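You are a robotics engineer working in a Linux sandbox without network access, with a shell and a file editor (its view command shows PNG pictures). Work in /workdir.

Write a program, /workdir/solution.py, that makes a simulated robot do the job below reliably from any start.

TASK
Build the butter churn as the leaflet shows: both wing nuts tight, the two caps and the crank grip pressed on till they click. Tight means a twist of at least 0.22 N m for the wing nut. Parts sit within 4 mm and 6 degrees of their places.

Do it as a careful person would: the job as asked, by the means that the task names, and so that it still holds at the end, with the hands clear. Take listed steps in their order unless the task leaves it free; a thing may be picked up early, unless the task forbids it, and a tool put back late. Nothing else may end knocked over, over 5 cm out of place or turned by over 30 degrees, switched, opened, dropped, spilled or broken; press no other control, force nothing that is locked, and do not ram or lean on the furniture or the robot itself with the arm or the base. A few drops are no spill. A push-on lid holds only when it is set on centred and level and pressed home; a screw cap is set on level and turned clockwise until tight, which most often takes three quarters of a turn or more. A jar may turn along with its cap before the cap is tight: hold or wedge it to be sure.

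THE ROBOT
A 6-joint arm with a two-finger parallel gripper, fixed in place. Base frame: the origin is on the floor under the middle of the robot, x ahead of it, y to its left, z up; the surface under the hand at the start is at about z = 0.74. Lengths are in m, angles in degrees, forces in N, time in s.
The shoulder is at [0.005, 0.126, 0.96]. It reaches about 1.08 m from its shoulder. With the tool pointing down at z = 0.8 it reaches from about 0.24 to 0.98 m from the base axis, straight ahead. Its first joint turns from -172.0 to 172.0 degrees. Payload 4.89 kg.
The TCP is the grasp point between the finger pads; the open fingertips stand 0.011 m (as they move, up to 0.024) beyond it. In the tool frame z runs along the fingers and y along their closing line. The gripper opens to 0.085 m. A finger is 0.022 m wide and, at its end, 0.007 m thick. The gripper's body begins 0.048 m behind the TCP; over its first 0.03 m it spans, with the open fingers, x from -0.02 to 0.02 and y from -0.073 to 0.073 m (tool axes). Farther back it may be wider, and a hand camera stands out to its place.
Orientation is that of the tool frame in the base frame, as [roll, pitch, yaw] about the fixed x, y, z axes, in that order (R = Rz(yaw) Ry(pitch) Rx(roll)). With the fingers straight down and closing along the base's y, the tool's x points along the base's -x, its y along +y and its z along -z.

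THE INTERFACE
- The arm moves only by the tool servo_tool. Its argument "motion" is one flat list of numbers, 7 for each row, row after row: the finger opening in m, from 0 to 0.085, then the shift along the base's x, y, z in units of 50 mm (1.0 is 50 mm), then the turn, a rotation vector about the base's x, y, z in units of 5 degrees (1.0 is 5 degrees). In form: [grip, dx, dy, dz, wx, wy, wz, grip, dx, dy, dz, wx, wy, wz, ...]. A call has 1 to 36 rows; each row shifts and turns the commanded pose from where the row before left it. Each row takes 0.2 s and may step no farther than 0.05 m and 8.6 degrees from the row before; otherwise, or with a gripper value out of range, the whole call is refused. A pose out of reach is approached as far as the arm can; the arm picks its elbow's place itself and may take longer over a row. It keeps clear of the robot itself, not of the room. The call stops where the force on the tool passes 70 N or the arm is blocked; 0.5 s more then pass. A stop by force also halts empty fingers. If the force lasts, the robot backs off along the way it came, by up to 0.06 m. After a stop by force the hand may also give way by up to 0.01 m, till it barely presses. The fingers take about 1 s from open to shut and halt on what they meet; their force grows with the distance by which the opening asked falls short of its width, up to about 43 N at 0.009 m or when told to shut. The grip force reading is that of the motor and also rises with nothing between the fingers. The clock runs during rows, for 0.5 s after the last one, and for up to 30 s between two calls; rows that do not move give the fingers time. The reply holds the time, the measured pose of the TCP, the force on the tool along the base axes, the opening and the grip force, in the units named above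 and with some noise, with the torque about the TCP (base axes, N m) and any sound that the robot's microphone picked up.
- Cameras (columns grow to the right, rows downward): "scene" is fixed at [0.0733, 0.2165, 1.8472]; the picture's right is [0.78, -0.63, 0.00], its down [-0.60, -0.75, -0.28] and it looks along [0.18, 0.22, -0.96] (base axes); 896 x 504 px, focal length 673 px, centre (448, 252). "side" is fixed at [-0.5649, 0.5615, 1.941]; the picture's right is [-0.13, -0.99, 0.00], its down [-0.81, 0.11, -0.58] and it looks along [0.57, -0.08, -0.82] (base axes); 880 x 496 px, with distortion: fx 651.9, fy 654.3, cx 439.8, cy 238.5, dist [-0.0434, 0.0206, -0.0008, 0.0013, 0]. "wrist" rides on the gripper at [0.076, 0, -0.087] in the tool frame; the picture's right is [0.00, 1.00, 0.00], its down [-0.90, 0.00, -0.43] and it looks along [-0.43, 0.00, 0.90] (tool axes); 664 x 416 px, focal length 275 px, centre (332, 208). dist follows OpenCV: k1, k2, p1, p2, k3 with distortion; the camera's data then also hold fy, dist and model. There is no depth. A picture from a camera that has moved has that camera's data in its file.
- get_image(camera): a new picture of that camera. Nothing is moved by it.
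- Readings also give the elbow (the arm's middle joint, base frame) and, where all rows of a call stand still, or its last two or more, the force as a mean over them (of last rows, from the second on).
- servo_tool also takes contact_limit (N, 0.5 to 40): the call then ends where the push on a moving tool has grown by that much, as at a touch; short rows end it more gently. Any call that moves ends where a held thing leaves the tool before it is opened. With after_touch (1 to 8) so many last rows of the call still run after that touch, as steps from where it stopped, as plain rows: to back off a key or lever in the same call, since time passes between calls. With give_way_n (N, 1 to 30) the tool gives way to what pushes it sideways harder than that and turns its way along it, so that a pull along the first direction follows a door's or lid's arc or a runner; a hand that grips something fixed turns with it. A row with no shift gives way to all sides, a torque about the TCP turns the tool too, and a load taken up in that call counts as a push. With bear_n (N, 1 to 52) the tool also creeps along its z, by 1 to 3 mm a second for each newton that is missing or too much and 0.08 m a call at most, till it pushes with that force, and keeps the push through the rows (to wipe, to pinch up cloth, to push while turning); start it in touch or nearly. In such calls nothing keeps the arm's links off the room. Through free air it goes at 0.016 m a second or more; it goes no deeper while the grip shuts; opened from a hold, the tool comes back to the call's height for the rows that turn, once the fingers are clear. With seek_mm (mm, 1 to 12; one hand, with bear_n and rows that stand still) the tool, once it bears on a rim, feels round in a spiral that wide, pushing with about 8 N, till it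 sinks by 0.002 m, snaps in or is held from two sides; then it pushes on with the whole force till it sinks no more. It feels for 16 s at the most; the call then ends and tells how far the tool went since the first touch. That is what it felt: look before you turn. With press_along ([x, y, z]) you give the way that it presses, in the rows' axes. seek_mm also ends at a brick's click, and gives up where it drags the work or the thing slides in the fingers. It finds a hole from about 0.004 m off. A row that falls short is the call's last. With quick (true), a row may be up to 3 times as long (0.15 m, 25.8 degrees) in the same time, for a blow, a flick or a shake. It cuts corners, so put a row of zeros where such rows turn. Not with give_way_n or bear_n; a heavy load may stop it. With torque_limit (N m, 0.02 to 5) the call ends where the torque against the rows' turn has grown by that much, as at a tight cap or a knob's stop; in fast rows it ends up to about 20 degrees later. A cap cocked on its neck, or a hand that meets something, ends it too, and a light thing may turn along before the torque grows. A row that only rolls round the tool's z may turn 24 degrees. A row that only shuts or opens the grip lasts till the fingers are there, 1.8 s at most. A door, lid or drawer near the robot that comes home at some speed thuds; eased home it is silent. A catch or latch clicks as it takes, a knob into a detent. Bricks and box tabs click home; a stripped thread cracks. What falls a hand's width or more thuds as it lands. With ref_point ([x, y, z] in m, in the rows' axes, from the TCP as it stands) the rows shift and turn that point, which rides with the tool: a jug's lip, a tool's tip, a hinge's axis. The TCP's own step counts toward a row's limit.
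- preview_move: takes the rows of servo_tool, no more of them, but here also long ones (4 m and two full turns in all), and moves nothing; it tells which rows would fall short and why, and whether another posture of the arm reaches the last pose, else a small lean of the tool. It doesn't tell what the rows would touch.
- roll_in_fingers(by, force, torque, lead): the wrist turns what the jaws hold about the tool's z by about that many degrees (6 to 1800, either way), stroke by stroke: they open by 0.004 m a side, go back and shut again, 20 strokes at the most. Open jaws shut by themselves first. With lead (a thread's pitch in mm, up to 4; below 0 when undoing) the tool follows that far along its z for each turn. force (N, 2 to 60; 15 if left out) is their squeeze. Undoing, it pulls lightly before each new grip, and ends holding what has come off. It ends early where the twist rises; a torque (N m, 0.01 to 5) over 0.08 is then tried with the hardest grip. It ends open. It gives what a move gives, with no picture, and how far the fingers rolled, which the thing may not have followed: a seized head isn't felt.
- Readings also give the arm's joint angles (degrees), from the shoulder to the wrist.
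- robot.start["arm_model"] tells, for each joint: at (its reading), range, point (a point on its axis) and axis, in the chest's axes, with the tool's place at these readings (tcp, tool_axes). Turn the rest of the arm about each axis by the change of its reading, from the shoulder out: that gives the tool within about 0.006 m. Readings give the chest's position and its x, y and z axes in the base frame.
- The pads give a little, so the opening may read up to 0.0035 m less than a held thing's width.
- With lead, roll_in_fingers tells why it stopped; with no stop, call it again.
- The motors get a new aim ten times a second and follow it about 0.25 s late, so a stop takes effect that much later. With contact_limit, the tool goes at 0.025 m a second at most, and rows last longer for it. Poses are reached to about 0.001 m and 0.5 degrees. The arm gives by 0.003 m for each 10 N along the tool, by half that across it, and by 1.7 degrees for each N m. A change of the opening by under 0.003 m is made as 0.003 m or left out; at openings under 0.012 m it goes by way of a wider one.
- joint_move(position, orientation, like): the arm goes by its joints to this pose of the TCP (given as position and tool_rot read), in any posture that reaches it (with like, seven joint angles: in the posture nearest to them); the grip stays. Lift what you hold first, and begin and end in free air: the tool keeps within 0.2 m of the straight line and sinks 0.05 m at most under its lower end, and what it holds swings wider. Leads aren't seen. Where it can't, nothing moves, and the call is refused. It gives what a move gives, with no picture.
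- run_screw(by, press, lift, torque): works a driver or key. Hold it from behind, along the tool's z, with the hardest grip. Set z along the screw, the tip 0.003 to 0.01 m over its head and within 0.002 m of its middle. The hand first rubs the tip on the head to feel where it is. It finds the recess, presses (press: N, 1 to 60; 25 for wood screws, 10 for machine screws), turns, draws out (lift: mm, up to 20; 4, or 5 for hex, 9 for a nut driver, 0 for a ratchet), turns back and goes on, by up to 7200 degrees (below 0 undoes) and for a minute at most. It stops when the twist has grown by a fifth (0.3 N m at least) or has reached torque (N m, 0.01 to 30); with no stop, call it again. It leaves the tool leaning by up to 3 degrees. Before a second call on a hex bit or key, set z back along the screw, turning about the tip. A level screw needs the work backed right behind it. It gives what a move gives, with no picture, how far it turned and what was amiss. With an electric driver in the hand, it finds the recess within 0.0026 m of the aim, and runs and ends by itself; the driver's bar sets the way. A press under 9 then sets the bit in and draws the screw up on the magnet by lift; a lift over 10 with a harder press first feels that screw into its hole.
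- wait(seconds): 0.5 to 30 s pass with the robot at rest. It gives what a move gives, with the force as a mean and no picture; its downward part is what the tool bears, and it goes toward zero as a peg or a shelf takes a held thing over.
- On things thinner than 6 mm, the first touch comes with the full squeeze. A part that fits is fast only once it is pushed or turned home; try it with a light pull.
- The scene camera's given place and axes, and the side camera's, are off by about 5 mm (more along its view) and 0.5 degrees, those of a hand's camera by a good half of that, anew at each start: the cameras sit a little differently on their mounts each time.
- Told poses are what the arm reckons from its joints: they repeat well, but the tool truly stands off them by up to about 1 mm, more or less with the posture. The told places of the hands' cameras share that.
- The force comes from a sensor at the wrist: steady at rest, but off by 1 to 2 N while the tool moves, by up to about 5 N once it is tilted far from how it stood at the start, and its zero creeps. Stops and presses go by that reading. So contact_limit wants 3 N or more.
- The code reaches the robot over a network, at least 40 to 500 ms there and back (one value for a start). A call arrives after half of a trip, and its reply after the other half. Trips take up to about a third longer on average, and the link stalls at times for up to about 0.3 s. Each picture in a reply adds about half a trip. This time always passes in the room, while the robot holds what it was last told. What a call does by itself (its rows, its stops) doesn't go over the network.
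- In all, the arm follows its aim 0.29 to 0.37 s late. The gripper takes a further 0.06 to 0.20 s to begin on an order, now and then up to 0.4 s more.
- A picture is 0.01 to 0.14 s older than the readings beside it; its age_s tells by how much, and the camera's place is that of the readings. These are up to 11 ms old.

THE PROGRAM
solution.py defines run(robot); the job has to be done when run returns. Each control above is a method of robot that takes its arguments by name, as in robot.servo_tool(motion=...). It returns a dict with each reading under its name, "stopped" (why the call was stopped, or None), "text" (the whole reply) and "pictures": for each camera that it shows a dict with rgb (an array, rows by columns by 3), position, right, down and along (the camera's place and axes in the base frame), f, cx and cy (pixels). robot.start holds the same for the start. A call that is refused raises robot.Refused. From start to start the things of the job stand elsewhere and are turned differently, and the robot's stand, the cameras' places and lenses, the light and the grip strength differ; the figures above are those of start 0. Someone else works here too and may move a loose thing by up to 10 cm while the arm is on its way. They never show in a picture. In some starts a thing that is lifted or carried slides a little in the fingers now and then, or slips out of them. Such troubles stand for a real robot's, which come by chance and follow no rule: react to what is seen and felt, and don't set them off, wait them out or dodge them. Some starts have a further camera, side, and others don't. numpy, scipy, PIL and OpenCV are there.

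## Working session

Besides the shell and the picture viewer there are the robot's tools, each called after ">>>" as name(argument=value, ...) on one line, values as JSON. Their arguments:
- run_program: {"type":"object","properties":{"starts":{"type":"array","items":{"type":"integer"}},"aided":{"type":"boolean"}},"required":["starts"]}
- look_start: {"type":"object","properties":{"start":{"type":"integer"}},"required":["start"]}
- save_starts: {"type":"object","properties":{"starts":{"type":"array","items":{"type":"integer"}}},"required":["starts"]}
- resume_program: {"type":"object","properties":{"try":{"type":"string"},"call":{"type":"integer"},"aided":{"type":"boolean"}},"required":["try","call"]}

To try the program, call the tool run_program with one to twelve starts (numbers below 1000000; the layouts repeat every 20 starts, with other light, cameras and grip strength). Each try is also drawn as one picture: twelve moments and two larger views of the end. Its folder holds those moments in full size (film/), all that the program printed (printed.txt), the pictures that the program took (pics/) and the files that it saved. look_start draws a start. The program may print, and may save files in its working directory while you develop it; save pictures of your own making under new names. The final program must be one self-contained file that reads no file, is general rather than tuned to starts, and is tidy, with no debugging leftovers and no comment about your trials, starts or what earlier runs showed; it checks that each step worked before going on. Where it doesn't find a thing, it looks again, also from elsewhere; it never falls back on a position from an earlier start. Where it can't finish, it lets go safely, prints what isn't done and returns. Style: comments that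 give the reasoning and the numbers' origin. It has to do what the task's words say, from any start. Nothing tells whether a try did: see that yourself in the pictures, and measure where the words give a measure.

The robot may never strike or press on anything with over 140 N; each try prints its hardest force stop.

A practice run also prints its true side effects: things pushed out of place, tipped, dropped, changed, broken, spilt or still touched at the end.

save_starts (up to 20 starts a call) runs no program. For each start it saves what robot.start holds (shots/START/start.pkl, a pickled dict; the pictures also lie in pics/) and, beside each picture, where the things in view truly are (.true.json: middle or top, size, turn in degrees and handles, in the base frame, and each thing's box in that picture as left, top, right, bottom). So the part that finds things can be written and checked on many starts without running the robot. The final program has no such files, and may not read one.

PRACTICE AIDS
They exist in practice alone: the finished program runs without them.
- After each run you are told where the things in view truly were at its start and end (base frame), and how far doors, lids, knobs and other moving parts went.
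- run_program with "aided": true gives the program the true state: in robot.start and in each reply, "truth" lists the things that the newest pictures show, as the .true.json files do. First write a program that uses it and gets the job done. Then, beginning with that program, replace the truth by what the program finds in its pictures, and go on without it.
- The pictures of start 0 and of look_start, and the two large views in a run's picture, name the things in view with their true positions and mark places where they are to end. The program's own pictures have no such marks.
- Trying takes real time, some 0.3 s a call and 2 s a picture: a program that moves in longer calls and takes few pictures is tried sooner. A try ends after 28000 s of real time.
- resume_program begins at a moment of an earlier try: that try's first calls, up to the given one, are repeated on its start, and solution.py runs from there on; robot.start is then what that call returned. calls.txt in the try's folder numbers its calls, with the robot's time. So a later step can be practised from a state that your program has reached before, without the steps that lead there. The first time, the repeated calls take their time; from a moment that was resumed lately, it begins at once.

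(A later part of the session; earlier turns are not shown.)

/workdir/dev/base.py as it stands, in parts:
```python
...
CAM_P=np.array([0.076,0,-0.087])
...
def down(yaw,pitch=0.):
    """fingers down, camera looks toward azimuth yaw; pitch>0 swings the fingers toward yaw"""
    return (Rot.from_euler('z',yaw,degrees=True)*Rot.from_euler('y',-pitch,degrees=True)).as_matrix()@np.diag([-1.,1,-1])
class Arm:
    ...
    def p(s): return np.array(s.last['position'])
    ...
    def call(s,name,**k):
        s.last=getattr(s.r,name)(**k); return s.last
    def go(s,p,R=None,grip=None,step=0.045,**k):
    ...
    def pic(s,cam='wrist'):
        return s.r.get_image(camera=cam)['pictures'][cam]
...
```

View /workdir/dev/v.png

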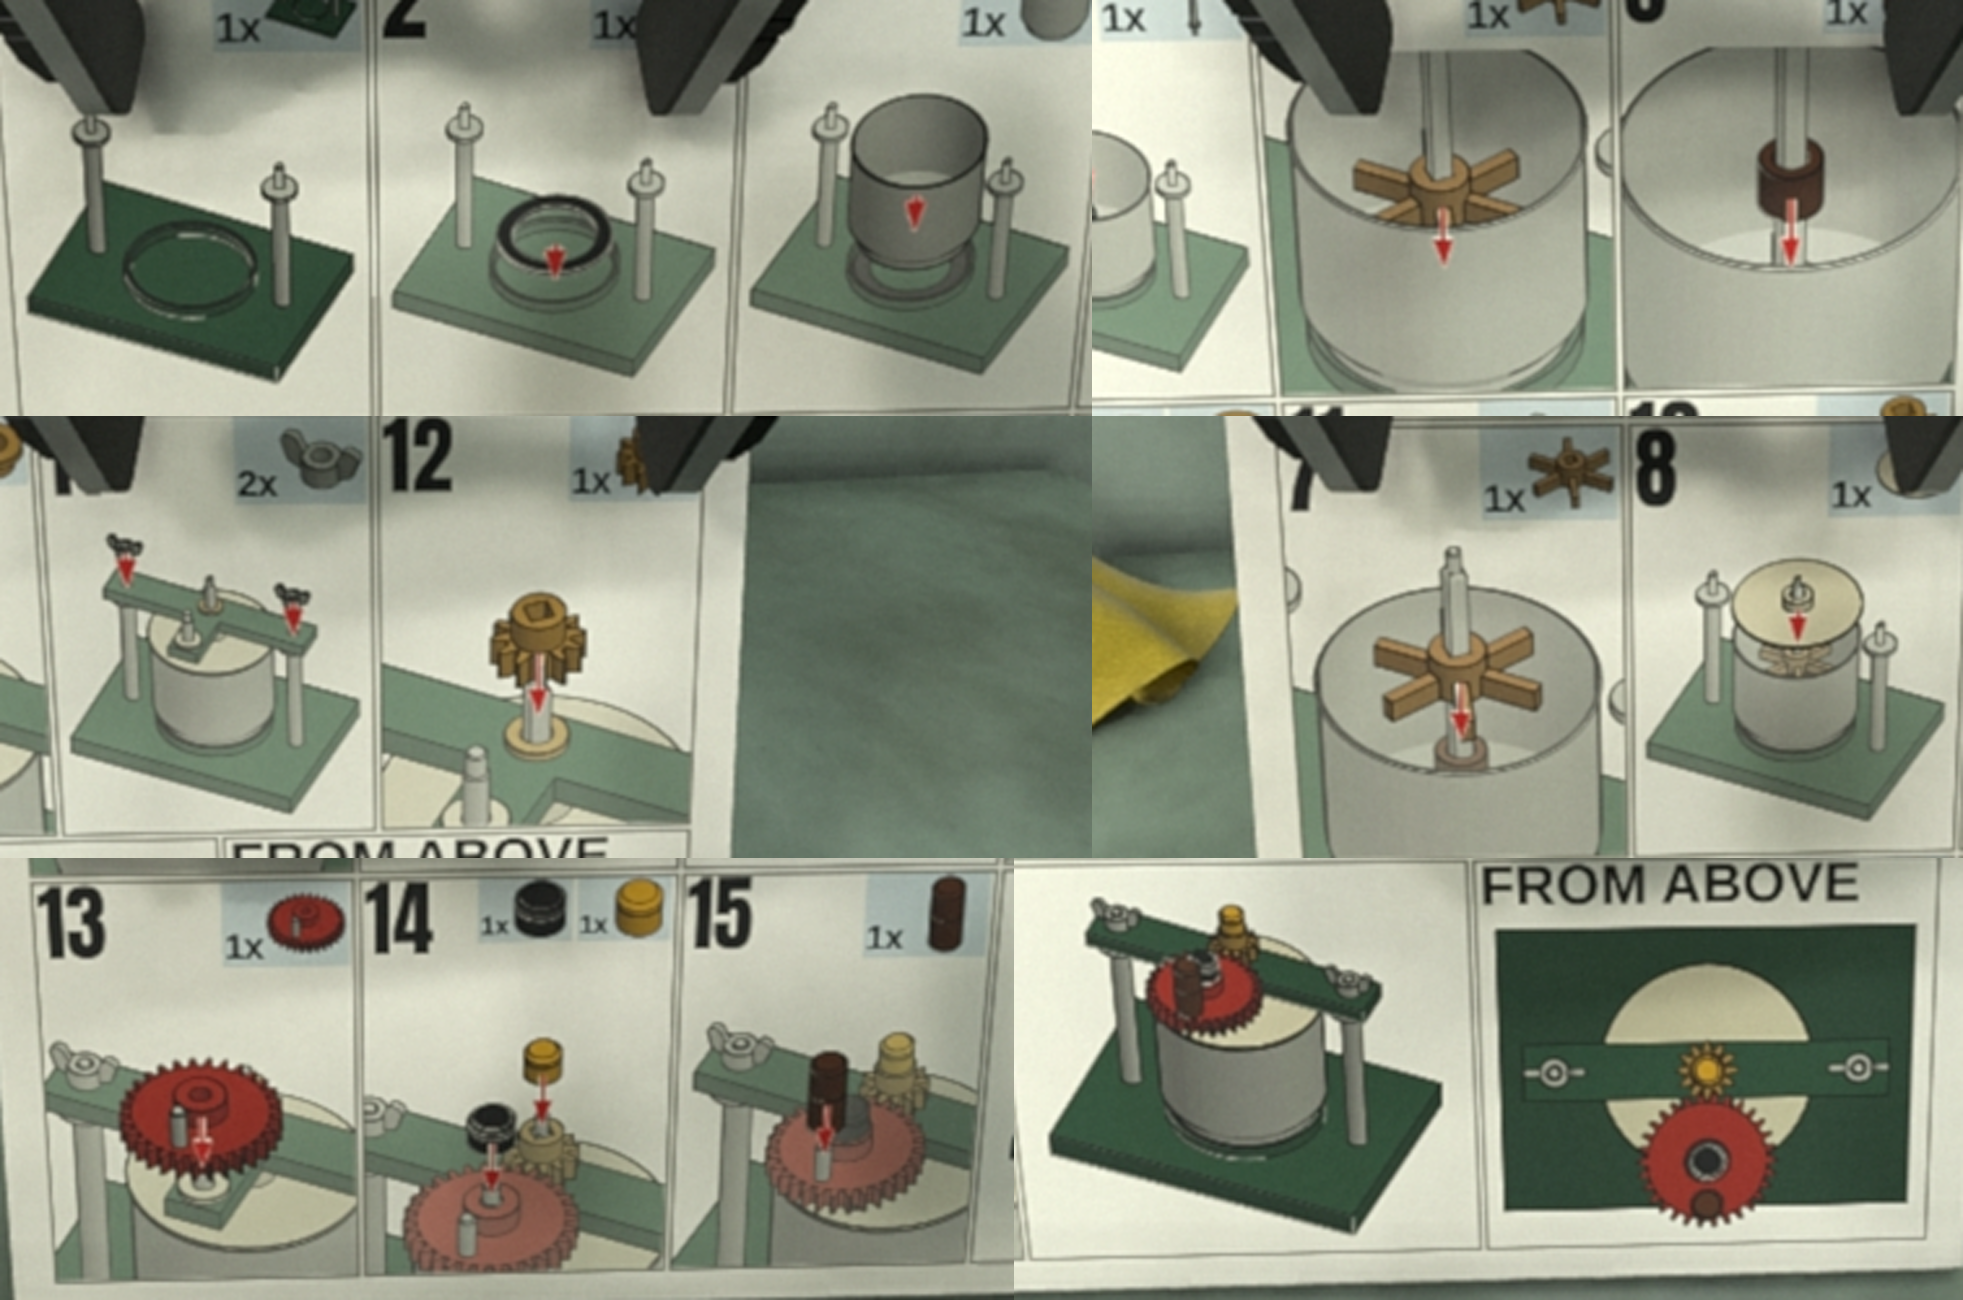

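View /workdir/dev/v2.png

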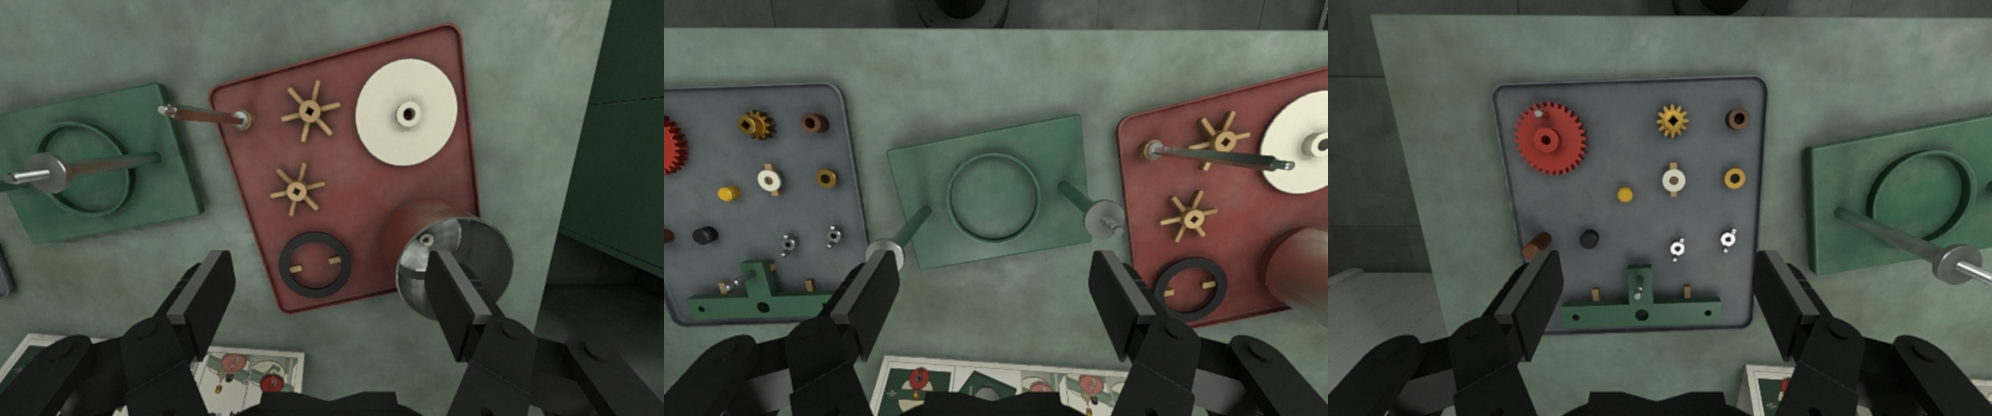

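```bash
cd /workdir; cat dev/base.py > solution.py; cat >> solution.py <<'E'
def run(robot):
    a=Arm(robot); pics={}
    def snap(n):
        pics[n]=(a.pic(),{k:v for k,v in a.last.items() if k not in('pictures','truth')})
        if a.last['stopped']: print(n,a.last['stopped'])
    def view(n,cam,yaw,pitch,hi=None):
        R=down(yaw,pitch); p=np.array(cam)-R@CAM_P
        if hi:
            a.go([*a.p[:2],hi]); a.go([*p[:2],hi],R)
        a.go(p,R); a.call('wait',seconds=0.5); snap(n)
    def e(yaw): return np.array([np.cos(np.radians(yaw)),np.sin(np.radians(yaw)),0])
    Z=np.array([0,0,1.])
    B=dict(wheel=(0.519,0.08,0.76),gear=(0.41,0.161,0.76),spacer=(0.359,0.209,.76),bush=(0.403,0.256,.756),washer=(0.454,0.209,0.756),cap=(0.506,0.181,0.76),grip=(0.575,0.145,0.78),nut1=(0.458,0.308,.76),nut2=(0.51,0.273,.76),bridge=(0.575,0.275,0.79))
    first=True
    for n,t in B.items():
        t=np.array(t); view(n+'_top',t+Z*0.135-e(47)*0.01,47,-5,hi=1.0 if first else None); first=False
    for n,t in B.items():
        if n in('spacer','bush','nut1'): continue
        t=np.array(t); view(n+'_obl',[*(t-e(47)*0.125)[:2],0.85],47,35,hi=0.9 if n=='wheel' else None)
    view('B_side1',np.array([0.62,0.02,0.84]),130,40,hi=0.98)
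    view('B_side2',np.array([0.70,0.19,0.85]),140,40,hi=0.98)
    S=np.array([0.273,0.418,0]); u=e(-34)
    view('stand_top',S+Z*1.06,56,-20,hi=1.02)
    view('stand_low',S+Z*0.92-e(56)*0.03,56,0)
    view('post1_top',S+u*0.087+Z*1.05,56,0,hi=1.0)
    view('post1_side',S+u*0.087+Z*0.95-e(56)*0.13,56,50,hi=1.0)
    view('stand_side',S+Z*0.88-e(56)*0.25,56,55,hi=1.0)
    T=np.array([0.098,0.51,0])
    view('shaft_side',T+Z*0.95-e(59)*0.12,59,50,hi=1.02)
    view('shaft_side2',T+Z*0.88-e(59)*0.2,59,55)
    view('shaft_side3',T+Z*0.81-e(59)*0.17,59,50)
    view('shaft_top',T+Z*1.05,59,0,hi=1.02)
    view('seat_top',np.array([0.174,0.703,0.92]),59,-5,hi=1.02)
    view('dasher_top',np.array([0.114,0.613,0.92]),20,-5,hi=1.02)
    view('lid_top',np.array([-0.044,0.642,0.92]),59,-5,hi=1.02)
    view('lid_side',np.array([-0.044,0.642,0.81])-e(80)*0.18,80,50,hi=1.02)
    view('pot_top',np.array([0.042,0.778,1.0]),59,-10,hi=1.02)
    view('pot_side',np.array([0.042,0.778,0.82])-e(20)*0.25,20,50,hi=1.02)
    a.go(a.p+Z*0.2)
    pickle.dump(pics,open('pics.pkl','wb'))
E
```

```text
(no output)
```

>>> run_program(starts=[0])

```text
start 0: the program ran to its end; ended at 126 s after 135 calls; force stops 0; side effects: none; picture: runs/003_start0/film.png
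truly, at the start (base frame, m): churn stand middle [0.273, 0.418, 0.83], turned -34.0 degrees; rubber seat middle [0.174, 0.703, 0.754], turned -31.0 degrees; churn pot middle [0.042, 0.778, 0.796], turned -31.0 degrees; square shaft middle [0.098, 0.51, 0.83], turned -31.0 degrees; wooden dasher middle [0.035, 0.56, 0.754], turned -31.0 degrees; wooden dasher middle [0.114, 0.613, 0.754], turned -31.0 degrees; wooden spacer middle [0.359, 0.209, 0.754], turned -43.0 degrees; splash lid middle [-0.044, 0.642, 0.754], turned -31.0 degrees; churn bridge middle [0.587, 0.285, 0.777], turned -43.0 degrees; flanged bush middle [0.403, 0.256, 0.75], turned -43.0 degrees; small gear middle [0.41, 0.161, 0.756], turned -43.0 degrees; thrust washer middle [0.454, 0.209, 0.754], turned -43.0 degrees; crank wheel middle [0.519, 0.08, 0.761], turned -43.0 degrees; wing nut middle [0.458, 0.308, 0.753], turned 27.0 degrees; wing nut middle [0.51, 0.273, 0.753], turned 27.0 degrees; shaft cap middle [0.506, 0.181, 0.751], turned -43.0 degrees
truly, at the end (base frame, m): churn stand middle [0.273, 0.418, 0.83], turned -34.0 degrees; rubber seat middle [0.174, 0.703, 0.754], turned -31.0 degrees; churn pot middle [0.042, 0.778, 0.796], turned -31.0 degrees; square shaft middle [0.098, 0.51, 0.83], turned -31.0 degrees; wooden dasher middle [0.035, 0.56, 0.754], turned -31.0 degrees; wooden dasher middle [0.114, 0.613, 0.754], turned -31.0 degrees; wooden spacer middle [0.355, 0.216, 0.754], turned -42.0 degrees; splash lid middle [-0.044, 0.642, 0.754], turned -31.0 degrees; churn bridge middle [0.554, 0.321, 0.777], turned -61.0 degrees; flanged bush middle [0.399, 0.265, 0.75], turned -42.0 degrees; small gear middle [0.407, 0.17, 0.756], turned -42.0 degrees; thrust washer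 middle [0.451, 0.217, 0.754], turned -42.0 degrees; crank wheel middle [0.517, 0.09, 0.761], turned -42.0 degrees; wing nut middle [0.453, 0.317, 0.753], turned 28.0 degrees; wing nut middle [0.506, 0.283, 0.753], turned 28.0 degrees; shaft cap middle [0.503, 0.191, 0.751], turned -42.0 degrees
```

```bash
cd /workdir; cat > dev/sheet.py <<'E'
import pickle,cv2,numpy as np,sys
def sheet(ims,cols,out='dev/v.png'):
    h=max(i.shape[0] for i in ims); w=max(i.shape[1] for i in ims)
    ims=[cv2.copyMakeBorder(i,0,h-i.shape[0],0,w-i.shape[1],0) for i in ims]
    while len(ims)%cols: ims.append(ims[0]*0)
    cv2.imwrite(out,np.vstack([np.hstack(ims[i:i+cols]) for i in range(0,len(ims),cols)])[...,::-1])
def lab(im,t):
    im=im.copy(); cv2.putText(im,t,(4,16),0,0.55,(255,255,0),1,cv2.LINE_AA); return im
E
python3 - <<'E'
import sys; sys.path.insert(0,'dev')
from sheet import *
P=pickle.load(open('runs/003_start0/pics.pkl','rb'))
print(list(P))
sheet([lab(cv2.resize(P[n][0]['rgb'][20:230,227:437],None,fx=1.85,fy=1.85,interpolation=cv2.INTER_CUBIC),n) for n in P if n.endswith('_top')][:10]+[lab(cv2.resize(P[n][0]['rgb'][80:290,227:437],None,fx=1.85,fy=1.85,interpolation=cv2.INTER_CUBIC),n) for n in P if n.endswith('_obl')],5)
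E
```

```text
['wheel_top', 'gear_top', 'spacer_top', 'bush_top', 'washer_top', 'cap_top', 'grip_top', 'nut1_top', 'nut2_top', 'bridge_top', 'wheel_obl', 'gear_obl', 'washer_obl', 'cap_obl', 'grip_obl', 'nut2_obl', 'bridge_obl', 'B_side1', 'B_side2', 'stand_top', 'stand_low', 'post1_top', 'post1_side', 'stand_side', 'shaft_side', 'shaft_side2', 'shaft_side3', 'shaft_top', 'seat_top', 'dasher_top', 'lid_top', 'lid_side', 'pot_top', 'pot_side']
```

View /workdir/dev/v.png

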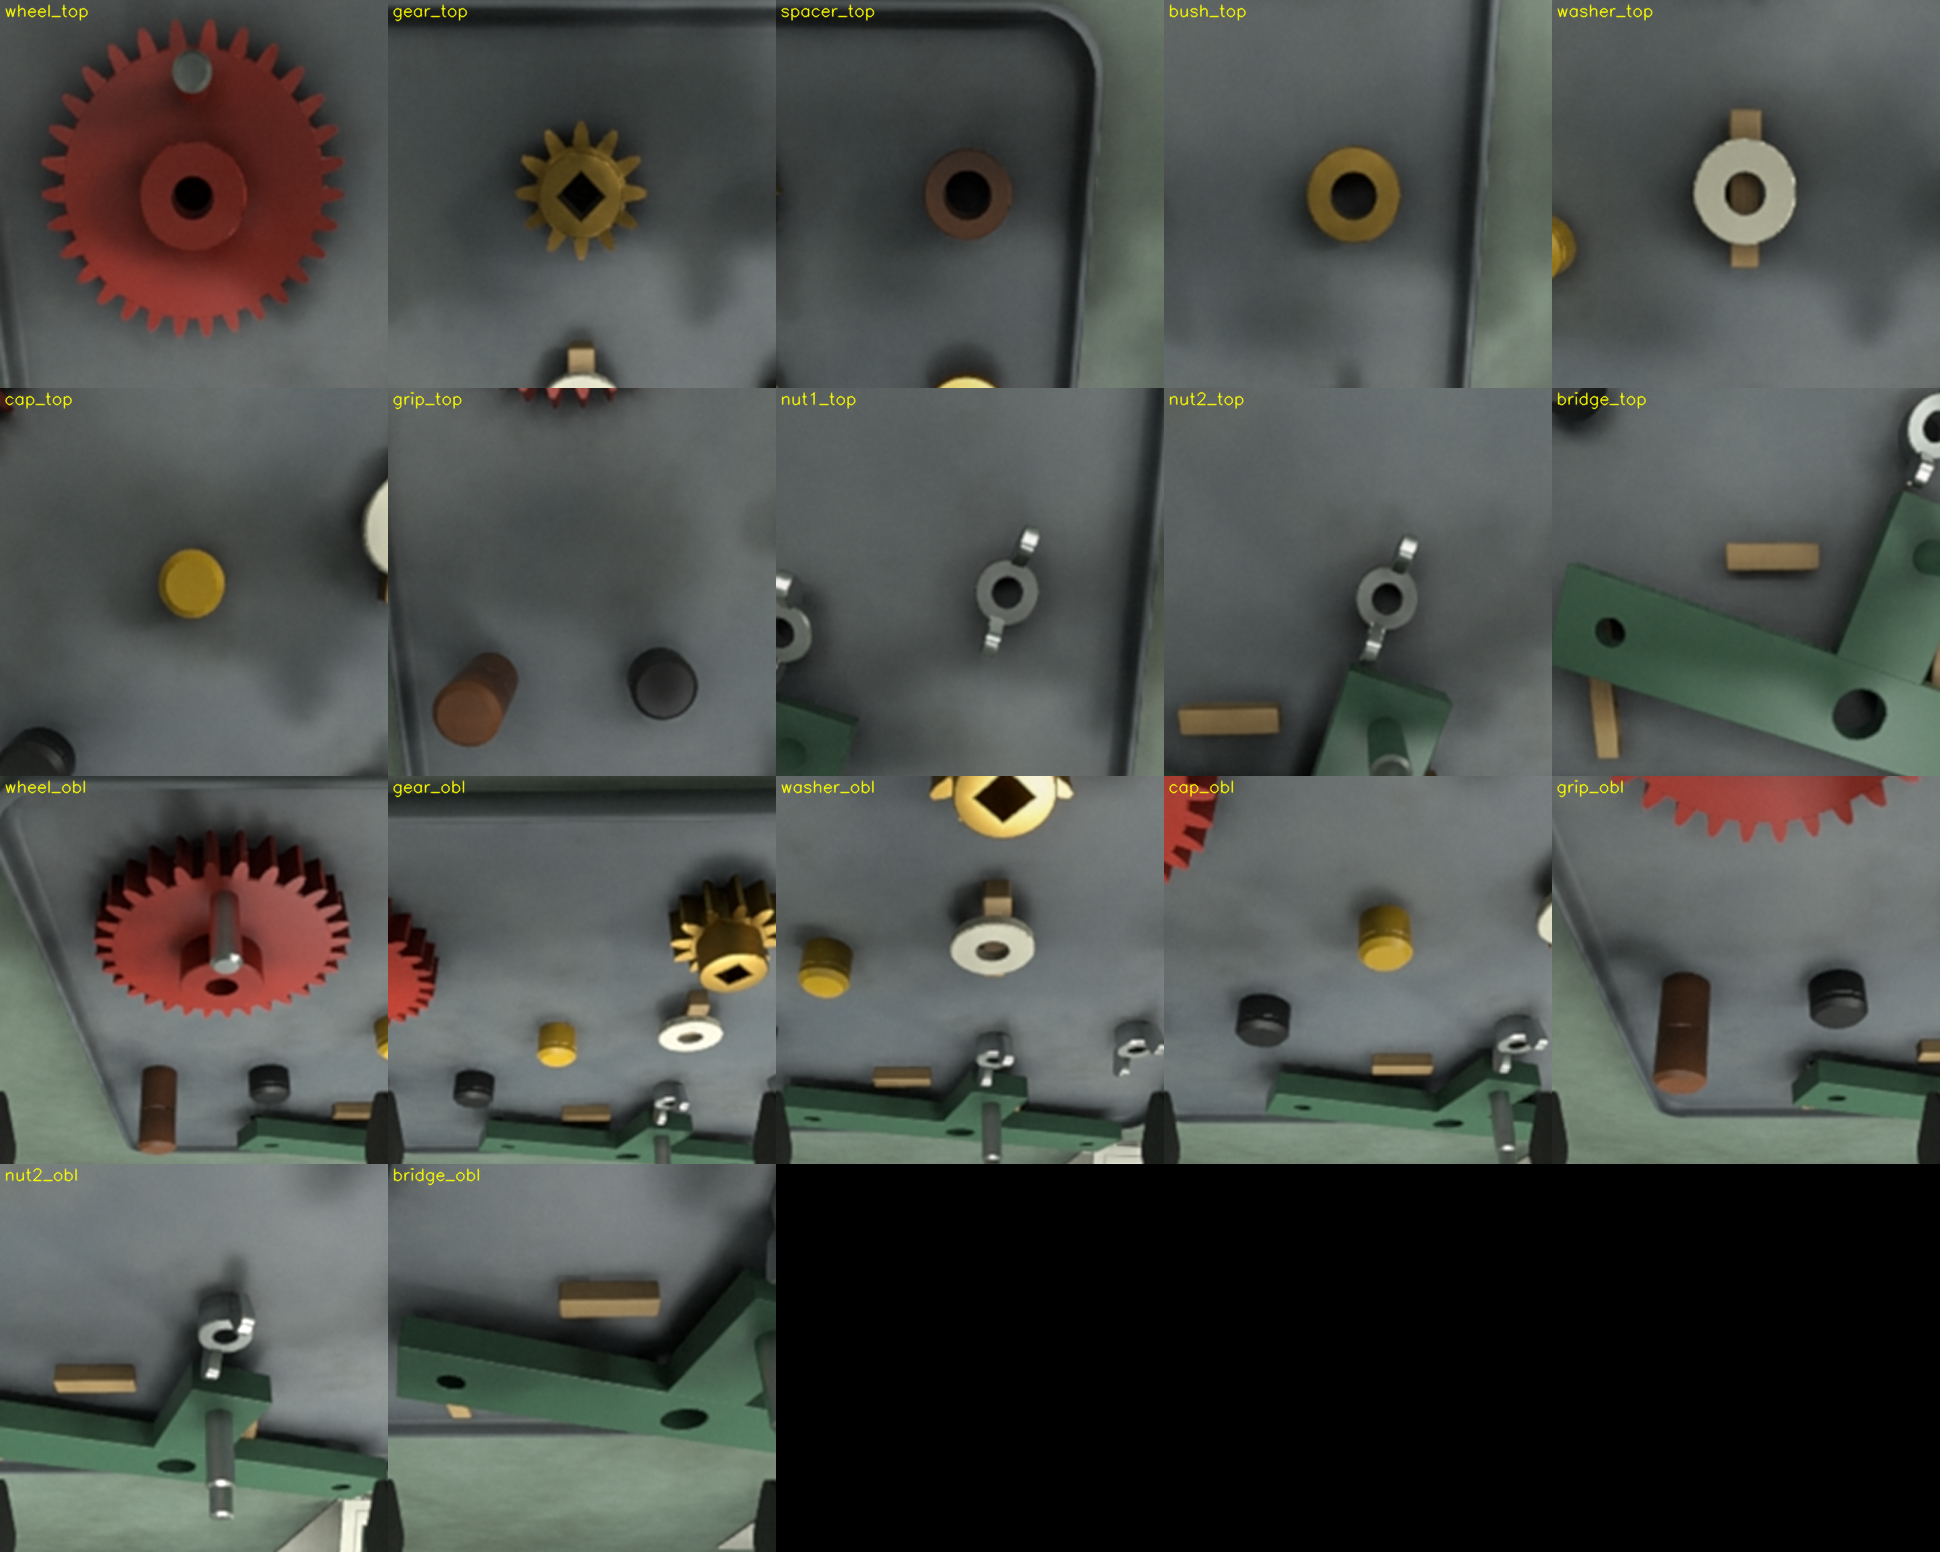

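```bash
cd /workdir; python3 - <<'E'
import sys; sys.path.insert(0,'dev')
from sheet import *
P=pickle.load(open('runs/003_start0/pics.pkl','rb'))
ns=list(P)[19:]
sheet([lab(cv2.resize(P[n][0]['rgb'][0:330,167:497],None,fx=1.2,fy=1.2,interpolation=cv2.INTER_CUBIC),n) for n in ns],5)
E
```

```text
(no output)
```

View /workdir/dev/v.png

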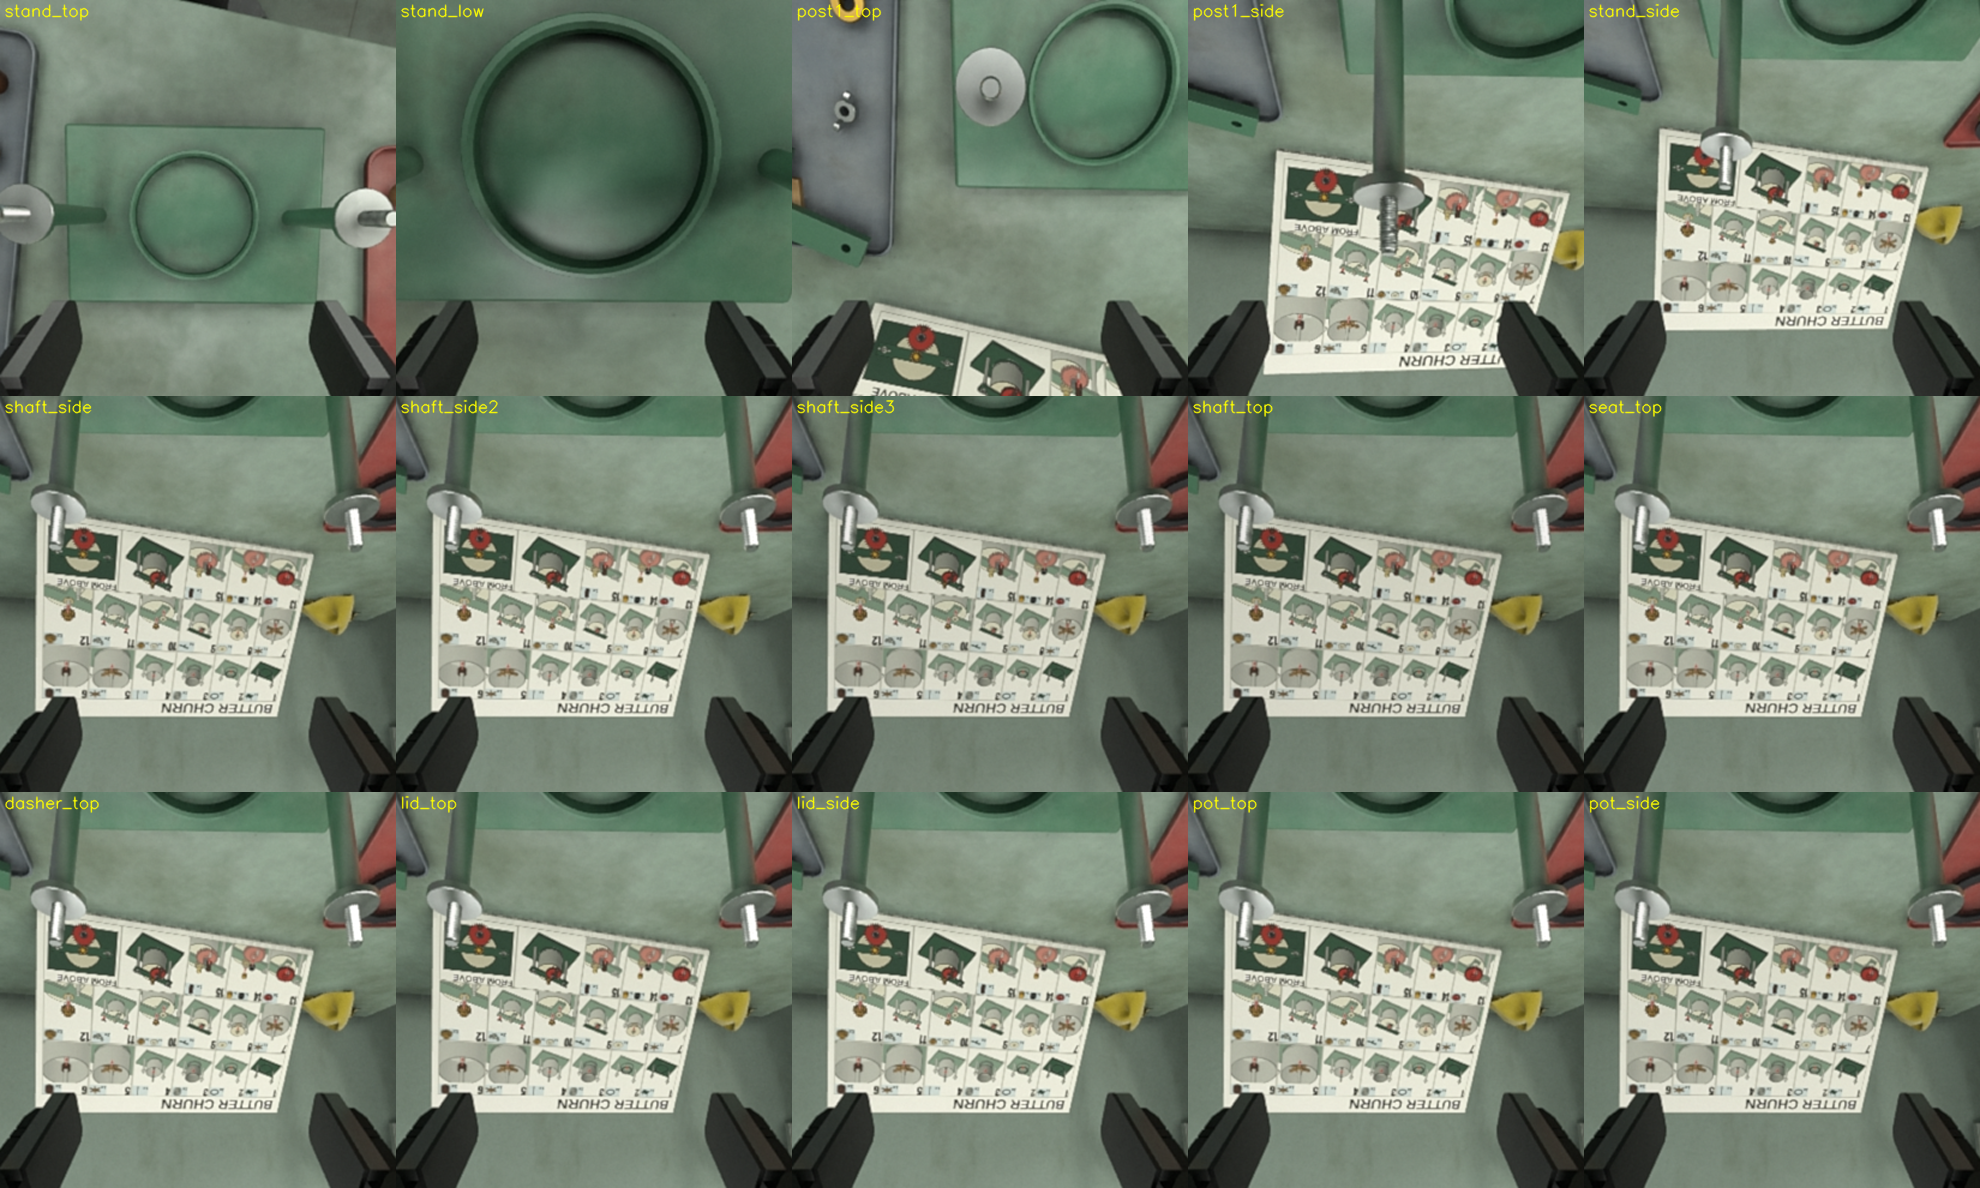

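```bash
cd /workdir; python3 - <<'E'
import pickle
P=pickle.load(open('runs/003_start0/pics.pkl','rb'))
for n in list(P)[21:27]: r=P[n][1]; print(n,r['position'],r['tool_rot'],r['joint angles'],r['ft_force'])
print(P['shaft_side'][1]['text'])
E
sed -n 88,104p runs/003_start0/calls.txt
```

```text
post1_top [0.3863, 0.4326, 0.9633] [-179.9, 0.3, -123.7] [38.6, 9.8, 0.0, 106.5, 116.6, 90.0, -17.6] [-0.3, 0.0, 0.8]
post1_side [0.3375, 0.3575, 0.9526] [-179.9, 50.1, -123.6] [19.3, -3.5, 0.0, 155.2, 195.5, 62.5, -25.8] [3.2, 1.6, 3.6]
stand_side [0.2848, 0.3376, 1.0] [179.6, 51.9, -124.1] [17.8, -27.9, 0.0, 158.8, 175.8, 60.6, -25.9] [3.2, 1.9, 3.2]
shaft_side [0.2491, 0.369, 1.0198] [179.5, 51.4, -123.7] [31.6, -26.3, 0.0, 155.0, 177.2, 70.4, -16.1] [2.9, 1.4, 3.2]
shaft_side2 [0.2491, 0.369, 1.0198] [179.5, 51.4, -123.7] [31.6, -26.3, 0.0, 155.0, 177.2, 70.4, -16.1] [2.9, 1.2, 3.2]
shaft_side3 [0.2491, 0.369, 1.0198] [179.5, 51.4, -123.7] [31.6, -26.3, 0.0, 155.0, 177.2, 70.4, -16.1] [2.7, 1.1, 3.4]
clock: 94.9
position: [0.2491, 0.369, 1.0198]
tool_rot: [179.5, 51.4, -123.7]
ft_force: [2.9, 1.4, 3.2]
mean force: [2.97, 1.32, 3.11]
ft_torque: [-0.31, 0.42, 0.12]
gripper_width: 0.0851
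gripper_force: 0.0
joint angles: [31.6, -26.3, 0.0, 155.0, 177.2, 70.4, -16.1]
elbow: [-0.104, -0.0931, 1.3409]
chest position: [-0.0, -0.0001, 0.9599]
chest axes: [[1.0, 0.0, 0.0], [0.0, 1.0, 0.0], [0.0, 0.0, 1.0]]
88 91.1 s get_image
89 92.0 s servo_tool
90 93.0 s servo_tool
91 93.8 s servo_tool
92 94.9 s wait
93 95.0 s get_image
94 95.9 s servo_tool
95 96.9 s wait
96 97.0 s get_image
97 97.9 s servo_tool
98 99.0 s wait
99 99.0 s get_image
100 99.9 s servo_tool
101 100.8 s servo_tool
102 101.6 s servo_tool
103 102.7 s wait
104 102.8 s get_image
```

```bash
cd /workdir; cat dev/base.py > solution.py; cat >> solution.py <<'E'
def run(robot):
    a=Arm(robot); pics={}
    def snap(n):
        pics[n]=(a.pic(),{k:v for k,v in a.last.items() if k not in('pictures','truth')})
    def go(*x):
        r=a.go(*x)
        if r['stopped'] or np.linalg.norm(a.p-x[0])>0.004: print('SHORT',x[0],r['stopped'],r['text'][:400])
    def view(n,cam,yaw,pitch,hi=None):
        R=down(yaw,pitch); p=np.array(cam)-R@CAM_P
        if hi:
            go([*a.p[:2],hi]); go([*p[:2],hi],R)
        go(p,R); r0=a.last; a.call('wait',seconds=0.5); snap(n); print(n,np.round((np.array(r0['position'])-p)*1000,1),np.round((a.p-p)*1000,1),np.round(Rot.from_matrix(a.R@R.T).as_rotvec(degrees=True),2))
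    def e(yaw): return np.array([np.cos(np.radians(yaw)),np.sin(np.radians(yaw)),0])
    Z=np.array([0,0,1.])
    T=np.array([0.098,0.51,0])
    view('shaft_top',T+Z*1.05,59,0,hi=1.04)
    view('shaft_side',T+Z*0.96-e(-80)*0.12,-80,40,hi=1.04)
    view('shaft_side2',T+Z*0.90-e(-80)*0.17,-80,40)
    view('shaft_side3',T+Z*0.84-e(-80)*0.16,-80,35)
    view('seat_top',np.array([0.174,0.703,0.92]),59,-5,hi=1.04)
    view('dasher_top',np.array([0.114,0.613,0.92]),0,-5,hi=1.04)
    view('lid_top',np.array([-0.044,0.642,0.92]),100,-5,hi=1.04)
    view('lid_side',np.array([-0.044,0.642,0.81])-e(0)*0.2,0,40,hi=1.04)
    view('pot_top',np.array([0.042,0.778,1.0]),59,-10,hi=1.04)
    view('pot_top2',np.array([0.042,0.778,0.98])-e(59)*0.045,59,0)
    view('pot_side',np.array([0.042,0.778,0.81])-e(-10)*0.25,-10,45,hi=1.04)
    S=np.array([0.273,0.418,0])
    view('stand_side',S+Z*0.88-e(-100)*0.22,-100,35,hi=1.04)
    view('bridge_top',np.array([0.595,0.295,0.96]),47,-10,hi=1.04)
    view('bridge_side',np.array([0.587,0.285,0.83])-e(-43)*0.2,-43,35,hi=1.04) if 0 else None
    view('bridge_side',np.array([0.587,0.285,0.83])-e(-130)*0.19,-130,35,hi=1.04)
    a.go(a.p+Z*0.2)
    pickle.dump(pics,open('pics.pkl','wb'))
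E
```

```text
(no output)
```

>>> run_program(starts=[0])

```text
start 0: the program ran to its end; ended at 96 s after 65 calls; force stops 0; side effects: none; picture: runs/004_start0/film.png
truly, at the start (base frame, m): churn stand middle [0.273, 0.418, 0.83], turned -34.0 degrees; rubber seat middle [0.174, 0.703, 0.754], turned -31.0 degrees; churn pot middle [0.042, 0.778, 0.796], turned -31.0 degrees; square shaft middle [0.098, 0.51, 0.83], turned -31.0 degrees; wooden dasher middle [0.035, 0.56, 0.754], turned -31.0 degrees; wooden dasher middle [0.114, 0.613, 0.754], turned -31.0 degrees; wooden spacer middle [0.359, 0.209, 0.754], turned -43.0 degrees; splash lid middle [-0.044, 0.642, 0.754], turned -31.0 degrees; churn bridge middle [0.587, 0.285, 0.777], turned -43.0 degrees; flanged bush middle [0.403, 0.256, 0.75], turned -43.0 degrees; small gear middle [0.41, 0.161, 0.756], turned -43.0 degrees; thrust washer middle [0.454, 0.209, 0.754], turned -43.0 degrees; crank wheel middle [0.519, 0.08, 0.761], turned -43.0 degrees; wing nut middle [0.458, 0.308, 0.753], turned 27.0 degrees; wing nut middle [0.51, 0.273, 0.753], turned 27.0 degrees; shaft cap middle [0.506, 0.181, 0.751], turned -43.0 degrees
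truly, at the end (base frame, m): churn stand middle [0.273, 0.418, 0.83], turned -34.0 degrees; rubber seat middle [0.174, 0.703, 0.754], turned -31.0 degrees; churn pot middle [0.042, 0.778, 0.796], turned -31.0 degrees; square shaft middle [0.098, 0.51, 0.83], turned -31.0 degrees; wooden dasher middle [0.035, 0.56, 0.754], turned -31.0 degrees; wooden dasher middle [0.114, 0.613, 0.754], turned -31.0 degrees; wooden spacer middle [0.359, 0.209, 0.754], turned -43.0 degrees; splash lid middle [-0.044, 0.642, 0.754], turned -31.0 degrees; churn bridge middle [0.587, 0.285, 0.777], turned -43.0 degrees; flanged bush middle [0.403, 0.256, 0.75], turned -43.0 degrees; small gear middle [0.41, 0.161, 0.756], turned -43.0 degrees; thrust washer middle [0.454, 0.209, 0.754], turned -43.0 degrees; crank wheel middle [0.519, 0.08, 0.761], turned -43.0 degrees; wing nut middle [0.458, 0.308, 0.753], turned 27.0 degrees; wing nut middle [0.51, 0.273, 0.753], turned 27.0 degrees; shaft cap middle [0.506, 0.181, 0.751], turned -43.0 degrees
shaft_top [-0.8 -0.1  0.1] [-0.8 -0.1  0.2] [-0.03  0.14  0.1 ]
shaft_side [ 0.1 -0.2  0.4] [ 0.3 -0.5  0.4] [-0.25  0.27  0.14]
shaft_side2 [ 0.1  0.3 -1. ] [ 0.3  0.1 -0.6] [ 0.21 -0.04 -0.34]
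shaft_side3 [-0.4  0.3 -0.2] [-0.3  0.1  0.5] [-0.2  -0.04  0.4 ]
seat_top [ 0.3 -0.3 -0.6] [ 0.4  0.1 -0.6] [-0.12  0.19 -0.11]
dasher_top [ 0.1 -0.3 -0.7] [ 0.1 -0.3 -0.3] [ 0.1   0.3  -0.11]
lid_top [-0.1 -0.2  0.6] [-0.1 -0.2  0.9] [ 0.18  0.13 -0.21]
lid_side [ 0.5 -0.1 -0.3] [0.8 0.  0.1] [-0.23  0.2  -0.09]
SHORT [np.float64(0.07276734337142299), np.float64(0.8292054582994925), 1.04] None clock: 56.2
position: [0.0679, 0.8235, 1.0399]
tool_rot: [-179.4, -8.5, -122.6]
ft_force: [-0.4, -0.4, -0.3]
ft_torque: [0.03, -0.05, 0.01]
gripper_width: 0.0851
gripper_force: 0.2
joint angles: [79.3, 64.9, 0.0, 2.1, 58.9, 87.4, 21.7]
elbow: [0.1248, 0.3799, 1.1399]
out of reach, approached as far as the arm can: row 10 (row 10: joint 3 at its end (1 is at the shoulder); short by 0.008 m and 2.0 
pot_top [ 0.2 -0.5 -0.7] [ 0.1 -0.6 -0.6] [-0.1  -0.17  0.13]
pot_top2 [-0.4 -0.3 -0.1] [-0.5 -0.2 -0.2] [-0.07  0.27  0.2 ]
SHORT [np.float64(-0.09069456708088891), np.float64(0.8013976323697901), 1.04] None clock: 65.4
position: [-0.0793, 0.8008, 1.04]
tool_rot: [-177.9, 41.9, 176.9]
ft_force: [0.7, 0.5, 1.9]
ft_torque: [0.03, 0.19, -0.09]
gripper_width: 0.0851
gripper_force: 0.1
joint angles: [101.3, 67.8, 0.0, 3.5, 56.1, 129.6, 110.7]
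elbow: [-0.0239, 0.3851, 1.12]
out of reach, approached as far as the arm can: row 11 (row 11: joint 3 at its end (1 is at the shoulder); short by 0.012 m and 7.0 deg
pot_side [ 0.4 -0.6  0.6] [ 0.7 -0.6  0.3] [-0.05  0.11 -0.07]
SHORT [np.float64(-0.09), np.float64(0.8008), 1.04] None clock: 70.1
position: [-0.0893, 0.8004, 0.982]
tool_rot: [-180.0, 44.8, 170.1]
ft_force: [0.2, 0.4, 2.4]
ft_torque: [0.05, 0.19, -0.08]
gripper_width: 0.0851
gripper_force: 0.1
joint angles: [102.2, 73.2, 0.0, 1.2, 53.9, 130.7, 119.8]
elbow: [-0.0332, 0.3958, 1.0829]
out of reach, approached as far as the arm can: row 5 (row 5: joint 3 at its end (1 is at the shoulder); short by 0.019 m and 0.0 de
stand_side [ 0.1  0.4 -1.1] [-0.1  0.2 -0.8] [-0.18 -0.47  0.34]
bridge_top [-0.3  1.1  0.6] [-0.3  1.   0.2] [-0.2  -0.22 -0.05]
bridge_side [ 0.7 -0.2  0.5] [ 0.5 -0.2  0.7] [0.23 0.12 0.23]
```

```bash
cd /workdir; python3 - <<'E'
import sys; sys.path.insert(0,'dev')
from sheet import *
P=pickle.load(open('runs/004_start0/pics.pkl','rb'))
ns=list(P)
sheet([lab(cv2.resize(P[n][0]['rgb'][0:300,182:482],None,fx=1.3,fy=1.3,interpolation=cv2.INTER_CUBIC),n) for n in ns],5)
E
```

```text
(no output)
```

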